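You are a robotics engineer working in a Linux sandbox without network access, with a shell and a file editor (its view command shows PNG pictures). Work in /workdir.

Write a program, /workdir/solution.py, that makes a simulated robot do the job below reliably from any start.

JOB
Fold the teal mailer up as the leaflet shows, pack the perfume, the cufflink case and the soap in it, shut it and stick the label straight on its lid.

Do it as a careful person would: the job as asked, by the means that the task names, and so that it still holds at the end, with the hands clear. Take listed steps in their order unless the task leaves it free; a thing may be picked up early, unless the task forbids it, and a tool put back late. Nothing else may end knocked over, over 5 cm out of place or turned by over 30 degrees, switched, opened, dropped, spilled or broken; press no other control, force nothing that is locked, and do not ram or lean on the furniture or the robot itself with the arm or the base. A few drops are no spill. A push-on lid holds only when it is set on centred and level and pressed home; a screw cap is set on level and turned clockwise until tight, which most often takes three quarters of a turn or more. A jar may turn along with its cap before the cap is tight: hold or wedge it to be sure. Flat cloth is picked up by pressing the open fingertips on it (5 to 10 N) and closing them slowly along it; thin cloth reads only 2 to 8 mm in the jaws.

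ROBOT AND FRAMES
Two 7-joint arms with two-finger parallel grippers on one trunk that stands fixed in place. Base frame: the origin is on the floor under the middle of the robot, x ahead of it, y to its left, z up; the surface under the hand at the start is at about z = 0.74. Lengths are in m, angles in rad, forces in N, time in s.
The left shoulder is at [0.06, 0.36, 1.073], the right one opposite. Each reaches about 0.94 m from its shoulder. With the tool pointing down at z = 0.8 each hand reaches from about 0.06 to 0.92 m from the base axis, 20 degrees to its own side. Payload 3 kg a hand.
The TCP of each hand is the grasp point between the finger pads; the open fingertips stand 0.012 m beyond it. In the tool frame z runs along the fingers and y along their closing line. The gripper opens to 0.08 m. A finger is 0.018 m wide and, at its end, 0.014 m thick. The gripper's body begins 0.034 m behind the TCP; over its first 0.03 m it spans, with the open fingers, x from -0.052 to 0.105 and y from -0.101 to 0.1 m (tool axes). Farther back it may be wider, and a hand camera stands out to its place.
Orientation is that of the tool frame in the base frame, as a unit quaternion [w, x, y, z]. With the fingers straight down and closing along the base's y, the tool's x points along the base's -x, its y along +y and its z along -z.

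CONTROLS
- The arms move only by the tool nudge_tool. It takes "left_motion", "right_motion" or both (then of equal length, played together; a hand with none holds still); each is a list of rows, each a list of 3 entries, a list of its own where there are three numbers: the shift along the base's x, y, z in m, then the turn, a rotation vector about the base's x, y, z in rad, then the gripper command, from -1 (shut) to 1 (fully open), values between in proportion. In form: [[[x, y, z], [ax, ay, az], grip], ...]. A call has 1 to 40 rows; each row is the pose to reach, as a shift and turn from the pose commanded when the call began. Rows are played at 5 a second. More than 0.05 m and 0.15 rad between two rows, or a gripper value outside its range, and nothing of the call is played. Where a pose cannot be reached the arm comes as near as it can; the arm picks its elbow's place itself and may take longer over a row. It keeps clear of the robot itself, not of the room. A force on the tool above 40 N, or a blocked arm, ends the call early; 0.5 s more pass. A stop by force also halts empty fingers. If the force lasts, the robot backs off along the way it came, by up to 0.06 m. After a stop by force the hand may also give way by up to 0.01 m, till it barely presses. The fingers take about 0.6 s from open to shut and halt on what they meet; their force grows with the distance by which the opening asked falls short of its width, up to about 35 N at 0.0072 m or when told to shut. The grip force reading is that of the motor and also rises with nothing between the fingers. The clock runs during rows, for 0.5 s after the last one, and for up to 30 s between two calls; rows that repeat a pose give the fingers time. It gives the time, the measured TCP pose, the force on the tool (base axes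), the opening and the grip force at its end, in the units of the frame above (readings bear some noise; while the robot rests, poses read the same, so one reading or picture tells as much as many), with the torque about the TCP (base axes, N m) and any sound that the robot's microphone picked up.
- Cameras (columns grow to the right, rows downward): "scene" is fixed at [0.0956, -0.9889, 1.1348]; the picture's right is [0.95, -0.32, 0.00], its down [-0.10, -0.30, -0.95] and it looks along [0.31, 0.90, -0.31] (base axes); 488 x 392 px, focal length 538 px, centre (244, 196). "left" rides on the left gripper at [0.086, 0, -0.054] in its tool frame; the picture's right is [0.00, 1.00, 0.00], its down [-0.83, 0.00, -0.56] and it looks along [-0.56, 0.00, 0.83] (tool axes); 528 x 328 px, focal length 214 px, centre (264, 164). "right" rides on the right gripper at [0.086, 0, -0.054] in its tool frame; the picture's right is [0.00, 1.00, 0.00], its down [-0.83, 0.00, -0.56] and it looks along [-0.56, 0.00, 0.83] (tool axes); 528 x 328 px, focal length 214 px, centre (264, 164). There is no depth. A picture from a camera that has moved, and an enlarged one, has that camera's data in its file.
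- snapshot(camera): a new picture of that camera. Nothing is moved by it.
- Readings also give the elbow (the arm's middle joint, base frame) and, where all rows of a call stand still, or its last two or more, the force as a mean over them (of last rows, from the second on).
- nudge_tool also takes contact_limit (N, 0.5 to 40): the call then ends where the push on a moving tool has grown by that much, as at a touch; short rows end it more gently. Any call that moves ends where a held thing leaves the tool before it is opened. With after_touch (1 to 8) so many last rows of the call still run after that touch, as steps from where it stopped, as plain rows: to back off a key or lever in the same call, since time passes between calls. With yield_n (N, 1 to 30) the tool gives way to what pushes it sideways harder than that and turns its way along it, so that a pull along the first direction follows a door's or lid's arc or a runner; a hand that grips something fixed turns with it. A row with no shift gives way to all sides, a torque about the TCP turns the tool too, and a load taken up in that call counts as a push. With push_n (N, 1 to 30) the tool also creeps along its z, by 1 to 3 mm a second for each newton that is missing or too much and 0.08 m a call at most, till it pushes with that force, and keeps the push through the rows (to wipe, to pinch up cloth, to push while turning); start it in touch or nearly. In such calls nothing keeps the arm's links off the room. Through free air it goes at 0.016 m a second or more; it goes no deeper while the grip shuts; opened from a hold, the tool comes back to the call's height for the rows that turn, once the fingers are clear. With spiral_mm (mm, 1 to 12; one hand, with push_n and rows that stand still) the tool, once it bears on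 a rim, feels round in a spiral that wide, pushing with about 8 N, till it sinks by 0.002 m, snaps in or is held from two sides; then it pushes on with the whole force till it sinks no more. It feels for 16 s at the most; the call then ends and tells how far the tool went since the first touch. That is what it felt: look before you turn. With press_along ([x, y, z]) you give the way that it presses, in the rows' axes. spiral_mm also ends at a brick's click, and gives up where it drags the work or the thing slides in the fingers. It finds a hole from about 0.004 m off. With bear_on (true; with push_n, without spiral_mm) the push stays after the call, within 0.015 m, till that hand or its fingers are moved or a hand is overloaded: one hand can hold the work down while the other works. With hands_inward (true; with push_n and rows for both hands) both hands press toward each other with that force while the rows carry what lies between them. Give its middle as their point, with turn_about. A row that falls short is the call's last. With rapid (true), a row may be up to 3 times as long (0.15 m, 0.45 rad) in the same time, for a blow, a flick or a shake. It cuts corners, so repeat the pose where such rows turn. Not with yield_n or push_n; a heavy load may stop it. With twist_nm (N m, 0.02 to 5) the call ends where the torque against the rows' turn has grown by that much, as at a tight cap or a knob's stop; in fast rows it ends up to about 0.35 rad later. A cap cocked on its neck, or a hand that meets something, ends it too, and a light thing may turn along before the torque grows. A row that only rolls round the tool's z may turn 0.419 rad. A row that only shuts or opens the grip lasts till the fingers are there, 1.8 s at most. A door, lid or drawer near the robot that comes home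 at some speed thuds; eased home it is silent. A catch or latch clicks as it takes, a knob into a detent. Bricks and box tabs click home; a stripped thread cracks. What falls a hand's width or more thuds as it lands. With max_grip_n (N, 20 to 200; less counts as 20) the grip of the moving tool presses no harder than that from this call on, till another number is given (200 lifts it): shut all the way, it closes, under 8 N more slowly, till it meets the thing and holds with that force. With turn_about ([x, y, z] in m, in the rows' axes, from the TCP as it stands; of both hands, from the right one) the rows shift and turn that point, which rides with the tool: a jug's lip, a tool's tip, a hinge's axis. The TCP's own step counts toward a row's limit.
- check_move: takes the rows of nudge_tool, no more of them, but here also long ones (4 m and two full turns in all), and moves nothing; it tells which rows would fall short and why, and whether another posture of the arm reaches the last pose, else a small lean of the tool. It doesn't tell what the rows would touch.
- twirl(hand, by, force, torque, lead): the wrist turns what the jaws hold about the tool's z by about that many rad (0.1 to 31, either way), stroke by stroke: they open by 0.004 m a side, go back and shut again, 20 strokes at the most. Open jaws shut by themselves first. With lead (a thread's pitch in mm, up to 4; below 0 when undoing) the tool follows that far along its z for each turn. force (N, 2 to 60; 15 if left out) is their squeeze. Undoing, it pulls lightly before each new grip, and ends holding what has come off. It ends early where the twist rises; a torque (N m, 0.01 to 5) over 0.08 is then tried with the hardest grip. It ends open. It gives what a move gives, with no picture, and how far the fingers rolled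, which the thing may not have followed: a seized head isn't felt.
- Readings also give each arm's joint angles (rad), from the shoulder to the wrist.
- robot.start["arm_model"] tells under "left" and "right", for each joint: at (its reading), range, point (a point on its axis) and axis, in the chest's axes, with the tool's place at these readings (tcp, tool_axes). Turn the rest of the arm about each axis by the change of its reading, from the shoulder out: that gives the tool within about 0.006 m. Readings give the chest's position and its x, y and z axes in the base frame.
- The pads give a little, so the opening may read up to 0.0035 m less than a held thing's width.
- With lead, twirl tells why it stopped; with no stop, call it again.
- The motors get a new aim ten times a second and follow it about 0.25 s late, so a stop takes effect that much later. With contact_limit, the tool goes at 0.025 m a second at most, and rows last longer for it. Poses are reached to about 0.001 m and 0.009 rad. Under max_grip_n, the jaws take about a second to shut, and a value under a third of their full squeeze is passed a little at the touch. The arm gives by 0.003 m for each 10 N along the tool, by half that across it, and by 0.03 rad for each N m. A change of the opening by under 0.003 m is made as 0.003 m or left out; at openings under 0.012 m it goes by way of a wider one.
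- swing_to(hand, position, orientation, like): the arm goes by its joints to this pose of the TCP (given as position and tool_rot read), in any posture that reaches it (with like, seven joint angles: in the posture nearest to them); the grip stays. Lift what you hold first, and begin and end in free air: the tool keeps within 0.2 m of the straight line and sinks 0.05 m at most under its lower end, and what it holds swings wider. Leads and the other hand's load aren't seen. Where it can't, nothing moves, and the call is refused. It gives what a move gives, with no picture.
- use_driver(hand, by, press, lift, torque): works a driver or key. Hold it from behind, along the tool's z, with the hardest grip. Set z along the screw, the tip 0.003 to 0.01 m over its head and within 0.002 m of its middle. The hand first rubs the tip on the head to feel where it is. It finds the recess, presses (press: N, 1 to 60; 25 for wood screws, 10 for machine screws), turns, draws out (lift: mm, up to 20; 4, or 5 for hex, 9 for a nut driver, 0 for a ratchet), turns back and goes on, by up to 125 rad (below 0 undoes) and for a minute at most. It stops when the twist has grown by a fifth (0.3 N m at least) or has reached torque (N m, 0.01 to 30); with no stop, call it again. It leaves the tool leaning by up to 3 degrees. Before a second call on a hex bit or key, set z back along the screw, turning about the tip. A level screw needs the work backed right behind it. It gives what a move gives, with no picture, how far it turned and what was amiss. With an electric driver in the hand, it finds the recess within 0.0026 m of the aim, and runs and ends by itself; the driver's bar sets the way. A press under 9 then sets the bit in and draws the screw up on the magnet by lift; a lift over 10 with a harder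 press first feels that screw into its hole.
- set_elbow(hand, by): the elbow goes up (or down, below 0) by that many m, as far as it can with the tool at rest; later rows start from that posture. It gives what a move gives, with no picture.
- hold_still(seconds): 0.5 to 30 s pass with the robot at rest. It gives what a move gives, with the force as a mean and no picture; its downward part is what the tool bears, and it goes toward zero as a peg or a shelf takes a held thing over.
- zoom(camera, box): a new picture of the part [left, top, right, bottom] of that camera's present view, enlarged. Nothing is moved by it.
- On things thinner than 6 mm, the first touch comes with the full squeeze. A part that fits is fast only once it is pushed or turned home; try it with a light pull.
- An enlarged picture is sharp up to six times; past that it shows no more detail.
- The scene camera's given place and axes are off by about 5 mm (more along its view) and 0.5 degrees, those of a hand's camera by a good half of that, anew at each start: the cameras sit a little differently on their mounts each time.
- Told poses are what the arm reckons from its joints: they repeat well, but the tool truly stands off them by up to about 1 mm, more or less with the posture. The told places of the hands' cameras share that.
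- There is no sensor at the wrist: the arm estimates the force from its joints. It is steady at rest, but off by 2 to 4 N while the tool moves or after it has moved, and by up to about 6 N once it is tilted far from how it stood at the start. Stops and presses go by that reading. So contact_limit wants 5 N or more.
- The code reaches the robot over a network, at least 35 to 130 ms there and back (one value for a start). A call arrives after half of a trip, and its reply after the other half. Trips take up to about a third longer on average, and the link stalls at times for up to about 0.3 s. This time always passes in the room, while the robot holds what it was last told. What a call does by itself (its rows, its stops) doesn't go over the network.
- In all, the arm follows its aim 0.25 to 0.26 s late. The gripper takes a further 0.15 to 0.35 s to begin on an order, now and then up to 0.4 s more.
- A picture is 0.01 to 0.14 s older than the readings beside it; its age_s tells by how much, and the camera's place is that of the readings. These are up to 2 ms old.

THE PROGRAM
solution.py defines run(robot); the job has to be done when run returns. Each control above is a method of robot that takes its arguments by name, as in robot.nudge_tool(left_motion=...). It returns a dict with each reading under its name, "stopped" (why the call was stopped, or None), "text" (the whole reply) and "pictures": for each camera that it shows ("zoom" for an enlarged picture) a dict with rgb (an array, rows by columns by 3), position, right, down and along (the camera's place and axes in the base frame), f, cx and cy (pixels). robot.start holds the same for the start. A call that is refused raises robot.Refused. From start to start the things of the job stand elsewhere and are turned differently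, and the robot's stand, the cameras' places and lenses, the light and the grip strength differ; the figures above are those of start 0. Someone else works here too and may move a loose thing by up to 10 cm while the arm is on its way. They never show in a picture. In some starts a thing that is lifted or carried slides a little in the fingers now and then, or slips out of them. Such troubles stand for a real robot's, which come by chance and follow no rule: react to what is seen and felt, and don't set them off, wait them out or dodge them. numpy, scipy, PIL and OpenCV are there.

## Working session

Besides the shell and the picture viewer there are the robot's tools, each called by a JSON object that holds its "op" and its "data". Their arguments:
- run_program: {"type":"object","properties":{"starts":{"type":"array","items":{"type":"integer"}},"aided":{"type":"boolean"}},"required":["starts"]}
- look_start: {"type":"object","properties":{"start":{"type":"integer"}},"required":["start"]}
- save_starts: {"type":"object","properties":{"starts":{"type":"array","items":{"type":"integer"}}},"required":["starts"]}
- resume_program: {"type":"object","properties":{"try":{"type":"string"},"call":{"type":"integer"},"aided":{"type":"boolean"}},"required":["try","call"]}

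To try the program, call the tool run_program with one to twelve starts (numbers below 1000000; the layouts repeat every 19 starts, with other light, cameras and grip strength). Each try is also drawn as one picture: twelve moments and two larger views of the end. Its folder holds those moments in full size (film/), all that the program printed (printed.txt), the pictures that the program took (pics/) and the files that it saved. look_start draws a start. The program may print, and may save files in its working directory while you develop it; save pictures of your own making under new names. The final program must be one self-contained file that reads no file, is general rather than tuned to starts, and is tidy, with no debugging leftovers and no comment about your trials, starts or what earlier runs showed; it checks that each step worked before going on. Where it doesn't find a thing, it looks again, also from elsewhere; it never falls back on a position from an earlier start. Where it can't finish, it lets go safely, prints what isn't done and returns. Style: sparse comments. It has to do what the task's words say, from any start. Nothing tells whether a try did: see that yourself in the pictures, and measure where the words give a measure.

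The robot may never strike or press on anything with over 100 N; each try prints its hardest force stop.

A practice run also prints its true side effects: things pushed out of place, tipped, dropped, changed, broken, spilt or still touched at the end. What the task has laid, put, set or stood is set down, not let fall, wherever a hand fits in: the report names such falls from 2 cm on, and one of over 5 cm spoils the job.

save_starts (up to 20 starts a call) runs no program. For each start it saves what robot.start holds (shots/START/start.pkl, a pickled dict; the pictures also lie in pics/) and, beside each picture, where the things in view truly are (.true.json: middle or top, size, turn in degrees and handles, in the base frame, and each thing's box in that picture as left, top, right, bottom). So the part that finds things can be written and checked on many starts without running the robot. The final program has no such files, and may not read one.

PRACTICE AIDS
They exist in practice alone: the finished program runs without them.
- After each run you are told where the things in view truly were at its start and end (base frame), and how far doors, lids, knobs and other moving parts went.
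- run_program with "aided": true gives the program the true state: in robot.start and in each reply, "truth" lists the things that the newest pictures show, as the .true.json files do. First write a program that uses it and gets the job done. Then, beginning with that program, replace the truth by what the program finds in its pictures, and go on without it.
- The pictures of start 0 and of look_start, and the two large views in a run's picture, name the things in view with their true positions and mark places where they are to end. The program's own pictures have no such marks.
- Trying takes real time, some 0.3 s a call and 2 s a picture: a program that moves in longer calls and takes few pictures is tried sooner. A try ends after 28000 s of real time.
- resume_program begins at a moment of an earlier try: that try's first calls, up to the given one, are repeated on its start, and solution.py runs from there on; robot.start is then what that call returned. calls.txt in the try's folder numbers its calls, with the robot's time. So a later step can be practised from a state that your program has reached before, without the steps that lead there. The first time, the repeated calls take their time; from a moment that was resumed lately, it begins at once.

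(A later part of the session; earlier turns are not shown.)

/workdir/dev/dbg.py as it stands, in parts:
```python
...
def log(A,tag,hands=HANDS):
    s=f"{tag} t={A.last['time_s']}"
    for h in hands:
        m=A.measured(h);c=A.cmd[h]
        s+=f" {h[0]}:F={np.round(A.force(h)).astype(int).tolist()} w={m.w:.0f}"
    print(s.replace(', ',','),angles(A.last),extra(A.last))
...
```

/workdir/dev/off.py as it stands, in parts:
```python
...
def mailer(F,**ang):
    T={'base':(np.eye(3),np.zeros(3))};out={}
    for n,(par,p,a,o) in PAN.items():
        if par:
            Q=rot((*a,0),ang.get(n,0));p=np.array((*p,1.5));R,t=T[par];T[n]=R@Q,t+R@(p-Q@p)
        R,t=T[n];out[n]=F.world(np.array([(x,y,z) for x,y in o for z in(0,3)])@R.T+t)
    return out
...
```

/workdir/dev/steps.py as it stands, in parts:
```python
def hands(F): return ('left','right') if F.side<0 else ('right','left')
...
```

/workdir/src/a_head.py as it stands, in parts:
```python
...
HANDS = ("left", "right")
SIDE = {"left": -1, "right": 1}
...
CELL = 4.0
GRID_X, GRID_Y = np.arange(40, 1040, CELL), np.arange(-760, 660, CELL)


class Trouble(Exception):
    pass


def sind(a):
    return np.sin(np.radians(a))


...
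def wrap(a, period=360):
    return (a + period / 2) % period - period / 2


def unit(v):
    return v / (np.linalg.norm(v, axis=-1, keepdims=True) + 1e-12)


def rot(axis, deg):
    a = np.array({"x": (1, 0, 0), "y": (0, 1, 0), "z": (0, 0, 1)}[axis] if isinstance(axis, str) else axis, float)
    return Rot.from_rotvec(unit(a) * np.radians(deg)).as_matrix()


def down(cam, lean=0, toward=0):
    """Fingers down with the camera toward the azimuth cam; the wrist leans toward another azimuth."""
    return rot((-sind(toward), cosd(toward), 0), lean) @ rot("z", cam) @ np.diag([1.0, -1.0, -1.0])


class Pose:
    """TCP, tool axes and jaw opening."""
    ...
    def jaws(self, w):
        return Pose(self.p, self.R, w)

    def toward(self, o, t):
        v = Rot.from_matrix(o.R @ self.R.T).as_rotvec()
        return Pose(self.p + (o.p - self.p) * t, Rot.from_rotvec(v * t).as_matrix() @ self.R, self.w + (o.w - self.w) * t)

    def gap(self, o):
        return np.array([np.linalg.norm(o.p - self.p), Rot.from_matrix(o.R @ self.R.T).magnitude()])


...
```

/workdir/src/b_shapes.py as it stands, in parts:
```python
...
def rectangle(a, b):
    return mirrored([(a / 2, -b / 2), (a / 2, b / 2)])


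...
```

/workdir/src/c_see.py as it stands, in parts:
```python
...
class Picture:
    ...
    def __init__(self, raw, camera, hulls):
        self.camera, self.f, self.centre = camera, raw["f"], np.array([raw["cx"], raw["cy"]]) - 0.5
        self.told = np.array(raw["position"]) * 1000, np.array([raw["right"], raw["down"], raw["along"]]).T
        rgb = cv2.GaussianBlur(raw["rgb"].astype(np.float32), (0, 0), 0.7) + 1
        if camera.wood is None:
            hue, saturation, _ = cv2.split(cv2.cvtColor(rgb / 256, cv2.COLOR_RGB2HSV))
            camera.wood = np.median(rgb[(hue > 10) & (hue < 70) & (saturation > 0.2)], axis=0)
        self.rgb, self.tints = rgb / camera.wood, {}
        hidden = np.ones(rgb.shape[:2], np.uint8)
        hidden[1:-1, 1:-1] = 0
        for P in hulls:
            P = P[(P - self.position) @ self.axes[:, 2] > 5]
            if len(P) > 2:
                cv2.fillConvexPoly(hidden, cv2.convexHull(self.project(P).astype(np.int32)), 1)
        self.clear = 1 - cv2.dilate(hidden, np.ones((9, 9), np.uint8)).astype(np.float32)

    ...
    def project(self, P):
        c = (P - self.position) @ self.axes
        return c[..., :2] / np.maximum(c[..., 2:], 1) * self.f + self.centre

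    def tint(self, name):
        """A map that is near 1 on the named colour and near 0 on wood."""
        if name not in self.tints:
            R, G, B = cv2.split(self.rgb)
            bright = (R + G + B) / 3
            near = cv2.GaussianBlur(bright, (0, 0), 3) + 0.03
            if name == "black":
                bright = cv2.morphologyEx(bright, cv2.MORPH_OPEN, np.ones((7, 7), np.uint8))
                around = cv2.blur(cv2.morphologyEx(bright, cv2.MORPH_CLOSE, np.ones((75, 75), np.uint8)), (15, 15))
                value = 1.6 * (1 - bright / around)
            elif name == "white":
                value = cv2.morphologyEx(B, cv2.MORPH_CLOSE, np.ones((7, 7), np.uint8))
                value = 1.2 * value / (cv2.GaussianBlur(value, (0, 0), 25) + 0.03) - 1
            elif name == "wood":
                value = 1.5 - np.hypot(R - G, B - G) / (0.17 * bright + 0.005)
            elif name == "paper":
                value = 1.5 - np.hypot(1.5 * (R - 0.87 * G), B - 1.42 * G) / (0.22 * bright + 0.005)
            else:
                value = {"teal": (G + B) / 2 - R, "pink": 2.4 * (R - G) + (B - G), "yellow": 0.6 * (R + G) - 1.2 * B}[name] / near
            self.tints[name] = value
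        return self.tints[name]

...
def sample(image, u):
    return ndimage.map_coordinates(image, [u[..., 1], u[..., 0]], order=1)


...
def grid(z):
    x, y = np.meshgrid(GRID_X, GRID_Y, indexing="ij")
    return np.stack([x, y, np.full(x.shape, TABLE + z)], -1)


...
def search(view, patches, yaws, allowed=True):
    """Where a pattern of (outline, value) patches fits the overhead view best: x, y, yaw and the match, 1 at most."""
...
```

View /tmp/m.png

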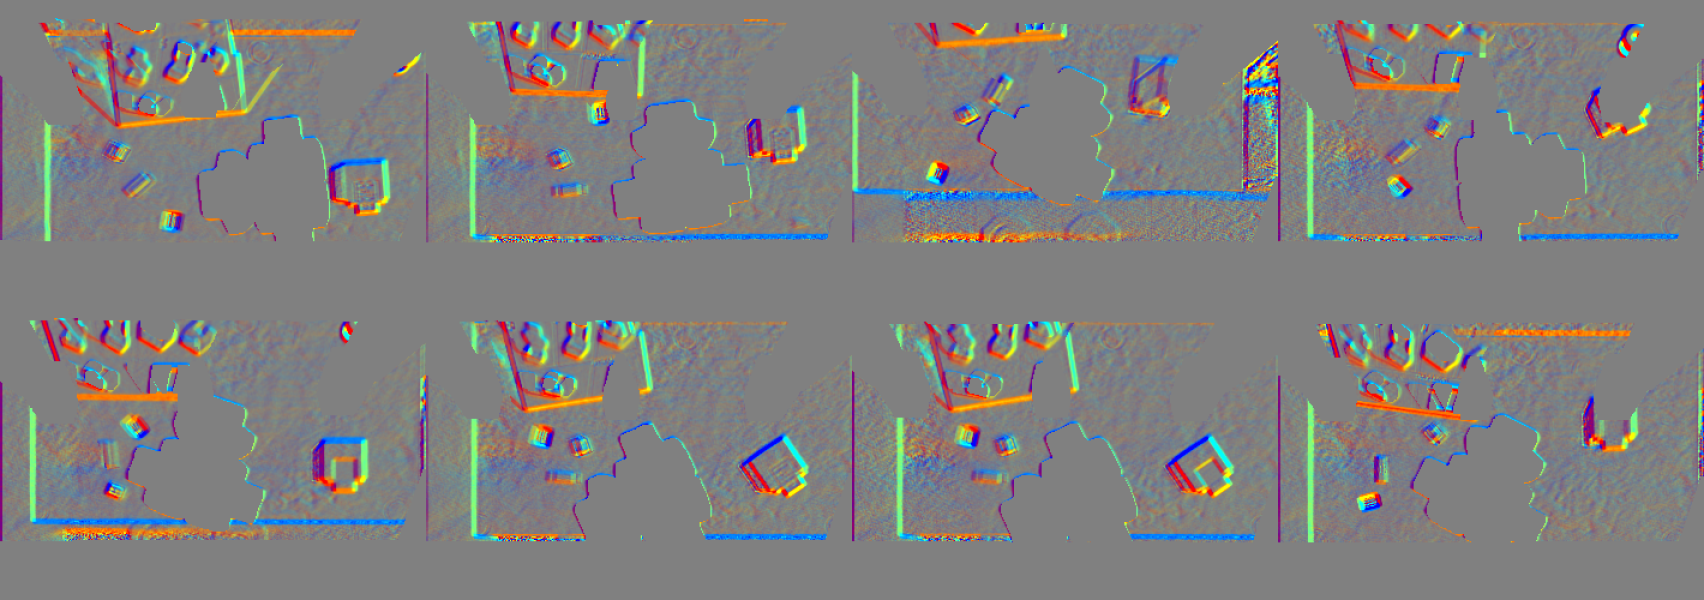

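```bash
cd /workdir
python3 - <<'E'
s=open('src/a_head.py').read()
s=s.replace("np.arange(40, 1040, CELL), np.arange(-760, 660, CELL)","np.arange(40, 1040, CELL), np.arange(-760, 740, CELL)")
s=s.replace('''class Trouble(Exception):
    pass
''','''class Trouble(Exception):
    """A step cannot be finished."""


class Stopped(Trouble):
    """A move ended early."""
''')
open('src/a_head.py','w').write(s)
s=open('src/c_see.py').read()
a=s.index('            elif name == "wood":');b=s.index('            else:\n                value = {"teal"')
s=s[:a]+'''            elif name == "grey":
                value = np.log(B / R)
'''+s[b:]
s+='''

def table_lines(pictures):
    """The table's front and left edges, and the foot of the leaflet: straight lines where the wood ends."""
    total, seen = 0, 1e-6
    for p in pictures:
        u = p.project(grid(0))
        grey = sample(p.tint("grey"), u)
        usable = ndimage.binary_erosion((sample(p.clear, u) > 0.99) & (sample(p.tint("teal"), u) < 0.55), np.ones((5, 5)))
        total = total + usable * np.clip([5 * (np.roll(grey, -2, a) - np.roll(grey, 2, a)) for a in (0, 1)], -1, 1)
        seen = seen + usable
    ahead, aside = (total / seen).astype(np.float32)
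    front = ndimage.uniform_filter1d(-ahead[:, np.abs(GRID_Y) < 450].mean(1), 3) * (GRID_X < 500)
    i = front.argmax()
    left = ndimage.uniform_filter1d(aside[i:i + 100].mean(0), 3) * (GRID_Y > 380)
    foot, match = search(ahead, [(rectangle(500, 8), -0.5), (rectangle(420, 8), 1)], range(-114, -65, 2),
                         (np.abs(GRID_X[:, None] - GRID_X[i] - 450) < 130) & (GRID_Y > -150))
    return GRID_X[i], GRID_Y[left.argmax()], foot, min(front[i], left.max(), match)


def overlap(mailer, state, pictures):
    """How well the mailer's silhouette covers the teal: the sum of +1 on teal and -1 off it, and its area."""
    score, area = 0, 1
    corners = mailer.corners(state)
    for p in pictures:
        mask = np.zeros(p.clear.shape, np.uint8)
        for P in corners:
            cv2.fillConvexPoly(mask, np.round(16 * p.project(P)).astype(np.int32), 1, shift=4)
        n = cv2.countNonZero(mask)
        score, area = score + n * cv2.mean(p.teal, mask)[0], area + n * cv2.mean(p.clear, mask)[0]
    return score, area


def settle(mailer, state, pictures, sweeps=()):
    """Moves the silhouette onto the teal; sweeps lists (panel, angles) that are tried throughout."""
    def best(i, values):
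        trials = [np.r_[state[:i], v, state[i + 1:]] for v in values]
        return max(trials, key=lambda s: overlap(mailer, s, pictures)[0] - 1.5 * abs(s[i] - state[i]))

    for step in (24, 10, 4):
        for _ in range(6):
            before = state
            for i in range(3):
                state = best(i, state[i] + np.array((0, -step, step)) / (1 + (i == 2)))
            if (state == before).all():
                break
        for name, angles in sweeps if step < 24 else ():
            state = best(mailer.index[name], [state[mailer.index[name]], *angles])
    return state
'''
s=s.replace('''.astype(np.float32)

    @property
    def position''','''.astype(np.float32)
        self.teal = self.clear * np.clip(4 * self.tint("teal") - 2.2, -1, 1)

    @property
    def position''')
open('src/c_see.py','w').write(s)
E
cat > src/d_arms.py <<'E'


class Chain:
    """Kinematics of one arm."""

    def __init__(self, start, hand):
        m = start["arm_model"][hand]
        C, c = np.array(start["chest axes"]).T, np.array(start["chest position"])
        self.at, self.range = np.array(m["at"]), np.array(m["range"])
        self.point, self.axis = (np.array(m["point"]) @ C.T + c) * 1000, unit(np.array(m["axis"]) @ C.T)
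        self.tcp, self.R = (C @ m["tcp"] + c) * 1000, C @ np.array(m["tool_axes"]).T

    def forward(self, q):
        """The tool's pose and its Jacobian."""
        R, t, points, axes = np.eye(3), np.zeros(3), [], []
        for p, a, Q in zip(self.point, self.axis, Rot.from_rotvec(self.axis * (q - self.at)[:, None]).as_matrix()):
            points.append(R @ p + t)
            axes.append(R @ a)
            t, R = t + R @ (p - Q @ p), R @ Q
        pose = Pose(R @ self.tcp + t, R @ self.R)
        return pose, np.vstack([np.cross(axes, pose.p - points).T / 300, np.transpose(axes)])

    def follow(self, q, goal, steps=2):
        for _ in range(steps):
            pose, J = self.forward(q)
            error = np.r_[(goal.p - pose.p) / 300, Rot.from_matrix(goal.R @ pose.R.T).as_rotvec()]
            q = q + J.T @ np.linalg.solve(J @ J.T + 1e-3 * np.eye(6), error)
        return q

    def margin(self, q):
        return np.minimum(q - self.range[:, 0], self.range[:, 1] - q)

    def trace(self, q, path):
        """The joint angles along a path, as the arm would pick them."""
        return np.array([q := self.follow(q, pose) for pose in spaced([[self.forward(q)[0]] + path])[0]])

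    def postures(self, q):
        """Other joint angles that leave the tool where it is."""
        pose = self.forward(q)[0]
        for sign in (1, -1):
            x, way = q, None
            for _ in range(5):
                v = np.linalg.svd(self.forward(x)[1])[2][-1]
                way = v * (sign if way is None else np.sign(v @ way))
                x = self.follow(x + 0.35 * way, pose, 3)
                yield x


def spaced(paths, step=40):
    """Cuts paths that are played together into rows, leaving out their first poses."""
    n = max(map(len, paths))
    paths, rows = [p + p[-1:] * (n - len(p)) for p in paths], [[] for _ in paths]
    for i in range(n - 1):
        k = int(max((p[i].gap(p[i + 1]) / (step, 0.14)).max() for p in paths) - 1e-6) + 1
        for p, out in zip(paths, rows):
            out += [p[i].toward(p[i + 1], (j + 1) / k) for j in range(k)]
    return rows


def lean_and_roll(A, B):
    lean = Rot.align_vectors([B[:, 2]], [A[:, 2]])[0]
    return lean.as_rotvec(), np.degrees(Rot.from_matrix((lean.as_matrix() @ A).T @ B).as_rotvec()[2])


def route(hand, a, b):
    """Poses from a to b that lean the tool directly and roll it the way that does not wind up the wrist."""
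    lean, roll = lean_and_roll(a.R, b.R)
    slack = down(180 + 60 * SIDE[hand])
    unwound = lean_and_roll(slack, b.R)[1] - lean_and_roll(slack, a.R)[1]
    roll = unwound + wrap(roll - unwound)
    n = int(max(np.linalg.norm(b.p - a.p) / 39, np.hypot(np.linalg.norm(lean), np.radians(roll)) / 0.135)) + 1
    return [Pose(a.p + (b.p - a.p) * t, Rot.from_rotvec(lean * t).as_matrix() @ a.R @ rot("z", roll * t), b.w)
            for t in np.arange(1, n + 1) / n]


class Sketch:
    """Stands in for the arms and notes where a step would take the hands."""

    def __init__(self, aim):
        self.aim, self.poses, self.sounds = aim, [], ""

    def measured(self, hand):
        return self.aim[hand]

    def move(self, paths, step=40, **options):
        lists = [[self.aim[h]] + (p if isinstance(p, list) else [p]) for h, p in paths.items()]
        self.play(dict(zip(paths, spaced(lists, step))), **options)

    def go(self, goals, **options):
        """Through free air by way of the given poses."""
        lists = {h: p if isinstance(p, list) else [p] for h, p in goals.items()}
        self.move({h: sum((route(h, a, b) for a, b in zip([self.aim[h]] + p, p)), []) for h, p in lists.items()}, **options)

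    def play(self, rows, **options):
        for hand, poses in rows.items():
            self.poses += poses
            self.aim[hand] = poses[-1]

    def prepare(self, hand, path):
        pass


class Arms(Sketch):
    def __init__(self, robot):
        self.robot, self.reply = robot, robot.start
        self.chain = {h: Chain(robot.start, h) for h in HANDS}
        super().__init__({h: self.measured(h) for h in HANDS})

    def measured(self, hand):
        w, x, y, z = self.reply[hand + "_tool_rot"]
        return Pose(np.array(self.reply[hand + "_position"]) * 1000, Rot.from_quat([x, y, z, w]).as_matrix(),
                    np.clip(self.reply[hand + "_width"] * 1000, 0, 80))

    def force(self, hand):
        return np.array(self.reply[hand + "_wrist_force"])

    def motion(self, hand, poses):
        a = self.aim[hand]
        return [[((q.p - a.p) / 1000).tolist(), Rot.from_matrix(q.R @ a.R.T).as_rotvec().tolist(),
                 float(np.clip(q.w / 40 - 1, -1, 1))] for q in poses]

    def play(self, rows, carrying=False, **options):
        while any(rows.values()):
            part = {h: poses[:40] for h, poses in rows.items()}
            try:
                self.reply = self.robot.nudge_tool(**{h + "_motion": self.motion(h, p) for h, p in part.items()}, **options)
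            except self.robot.Refused as refusal:
                raise Stopped(str(refusal)) from None
            text = self.reply["text"]
            why = self.reply["stopped"] or "out of reach" * ("out of reach" in text)
            row = int((re.findall(r"stopped in row (\d+)", text) or [41])[0])
            self.sounds += " ".join(re.findall(r"heard: (.*)", text))
            self.aim.update({h: poses[:row][-1] for h, poses in part.items()})
            for h in HANDS:
                now = self.measured(h).jaws(self.aim[h].w)
                if why or now.gap(self.aim[h])[0] > max(1.3, np.linalg.norm(self.force(h))):
                    self.aim[h] = now
            if why and (carrying or "left the tool" not in why):
                raise Stopped(why)
            rows = {h: poses[max(1, row - 1):] for h, poses in rows.items()}

    def prepare(self, hand, path):
        """In free air, takes a posture from which the path stays inside the joints' ranges."""
        chain, now, aim = self.chain[hand], np.array(self.reply[hand + "_joint angles"]), self.aim[hand]

        def worth(q):
            Q = chain.trace(q, path)
            room = np.delete(chain.margin(Q), 3, 1).min()
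            return min(0.5, room) - 0.1 * np.abs(Q[:, 4]).max() - 0.05 * np.linalg.norm(q - now)

        stay = worth(now)
        best = max(chain.postures(now), key=worth) if stay < 0.3 else now
        if best is not now and worth(best) > stay + 0.08:
            x, y, z, w = Rot.from_matrix(aim.R).as_quat().tolist()
            try:
                self.reply = self.robot.swing_to(hand=hand, position=(aim.p / 1000).tolist(), orientation=[w, x, y, z],
                                                 like=best.tolist())
            except self.robot.Refused:
                pass
E
grep -h -v -E '^(left_|right_|time_s|chest|==|stops so far)' runs/0[3-6]*/replies.txt | sed 's/[0-9.-]\+/N/g' | sort | uniq -c | sort -rn | head -30 | cut -c1-260; tail -22 runs/062*/replies.txt | cut -c1-200; grep -h "^[a-z ]*:" runs/062*/printed.txt | head; python3 -c "
import pickle;s=pickle.load(open('shots/6/start.pkl','rb'));print(s.keys());print(s['arm_model']['left']['range'])"
```

```text
    726 left joints allow a turn about the tool's z of: [N, N]
    657 right joints allow a turn about the tool's z of: [N, N]
    137 taken
     64 N times; it has an f, cx and cy of its own
     28 stopped in row N (right hand): the force on the tool passed its limit at N N (the readings are from after the stop); the commanded pose is now the measured one
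     16 stopped in row N (left hand): the force on the tool passed its limit at N N (the readings are from after the stop); the commanded pose is now the measured one
      3 stopped in row N (left hand): the held thing left the tool; the commanded pose is now the measured one
      2 right hand out of reach, approached as far as the arm can: row N (row N: joint N at its end (N is at the shoulder); short by N m and N rad)
      2 left hand out of reach, approached as far as the arm can: row N (row N: the arm is stretched; short by N m and N rad)
      2 heard: click, click
      1 stopped in row N (right hand): the held thing left the tool; the commanded pose is now the measured one
left_ft_torque: [-0.01, -0.05, 0.11]
left_width: 0.0
left_grasp_force: 26.8
left_joint angles: [-1.41, -0.716, 2.051, 1.899, 0.752, 1.014, -1.335]
left_elbow: [0.0951, 0.1149, 1.2859]
right_position: [0.4568, -0.2376, 0.8964]
right_tool_rot: [0.016, 0.03, 0.865, 0.501]
right_wrist_force: [0.2, 3.0, 0.7]
right_ft_torque: [-0.39, 0.21, 0.2]
right_width: 0.0131
right_grasp_force: 0.0
right_joint angles: [-0.25, 0.091, 0.206, 2.62, 1.344, 1.077, -1.072]
right_elbow: [0.17, -0.3709, 1.3798]
left joints allow a turn about the tool's z of: [2.618, -3.491]
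chest position: [-0.0001, -0.0003, 1.073]
chest axes: [[1.0, 0.0, 0.0001], [0.0, 1.0, 0.0001], [-0.0001, -0.0001, 1.0]]
== 17 zoom
4.17 times; it has an f, cx and cy of its own
== 18 snapshot
taken
== 19 zoom
1.77 times; it has an f, cx and cy of its own
dict_keys(['stopped', 'text', 'time_s', 'left_position', 'left_tool_rot', 'left_wrist_force', 'left_ft_torque', 'left_width', 'left_grasp_force', 'left_joint angles', 'left_elbow', 'right_position', 'right_tool_rot', 'right_wrist_force', 'right_ft_torque', 'right_width', 'right_grasp_force', 'right_joint angles', 'right_elbow', 'chest position', 'chest axes', 'pictures', 'arm_model'])
[[-2.86234, 2.86234], [-1.72788, 1.72788], [-2.86234, 2.86234], [0.10472, 3.03687], [-2.86234, 2.86234], [-0.57596, 3.12414], [-3.64774, 2.07694]]
```

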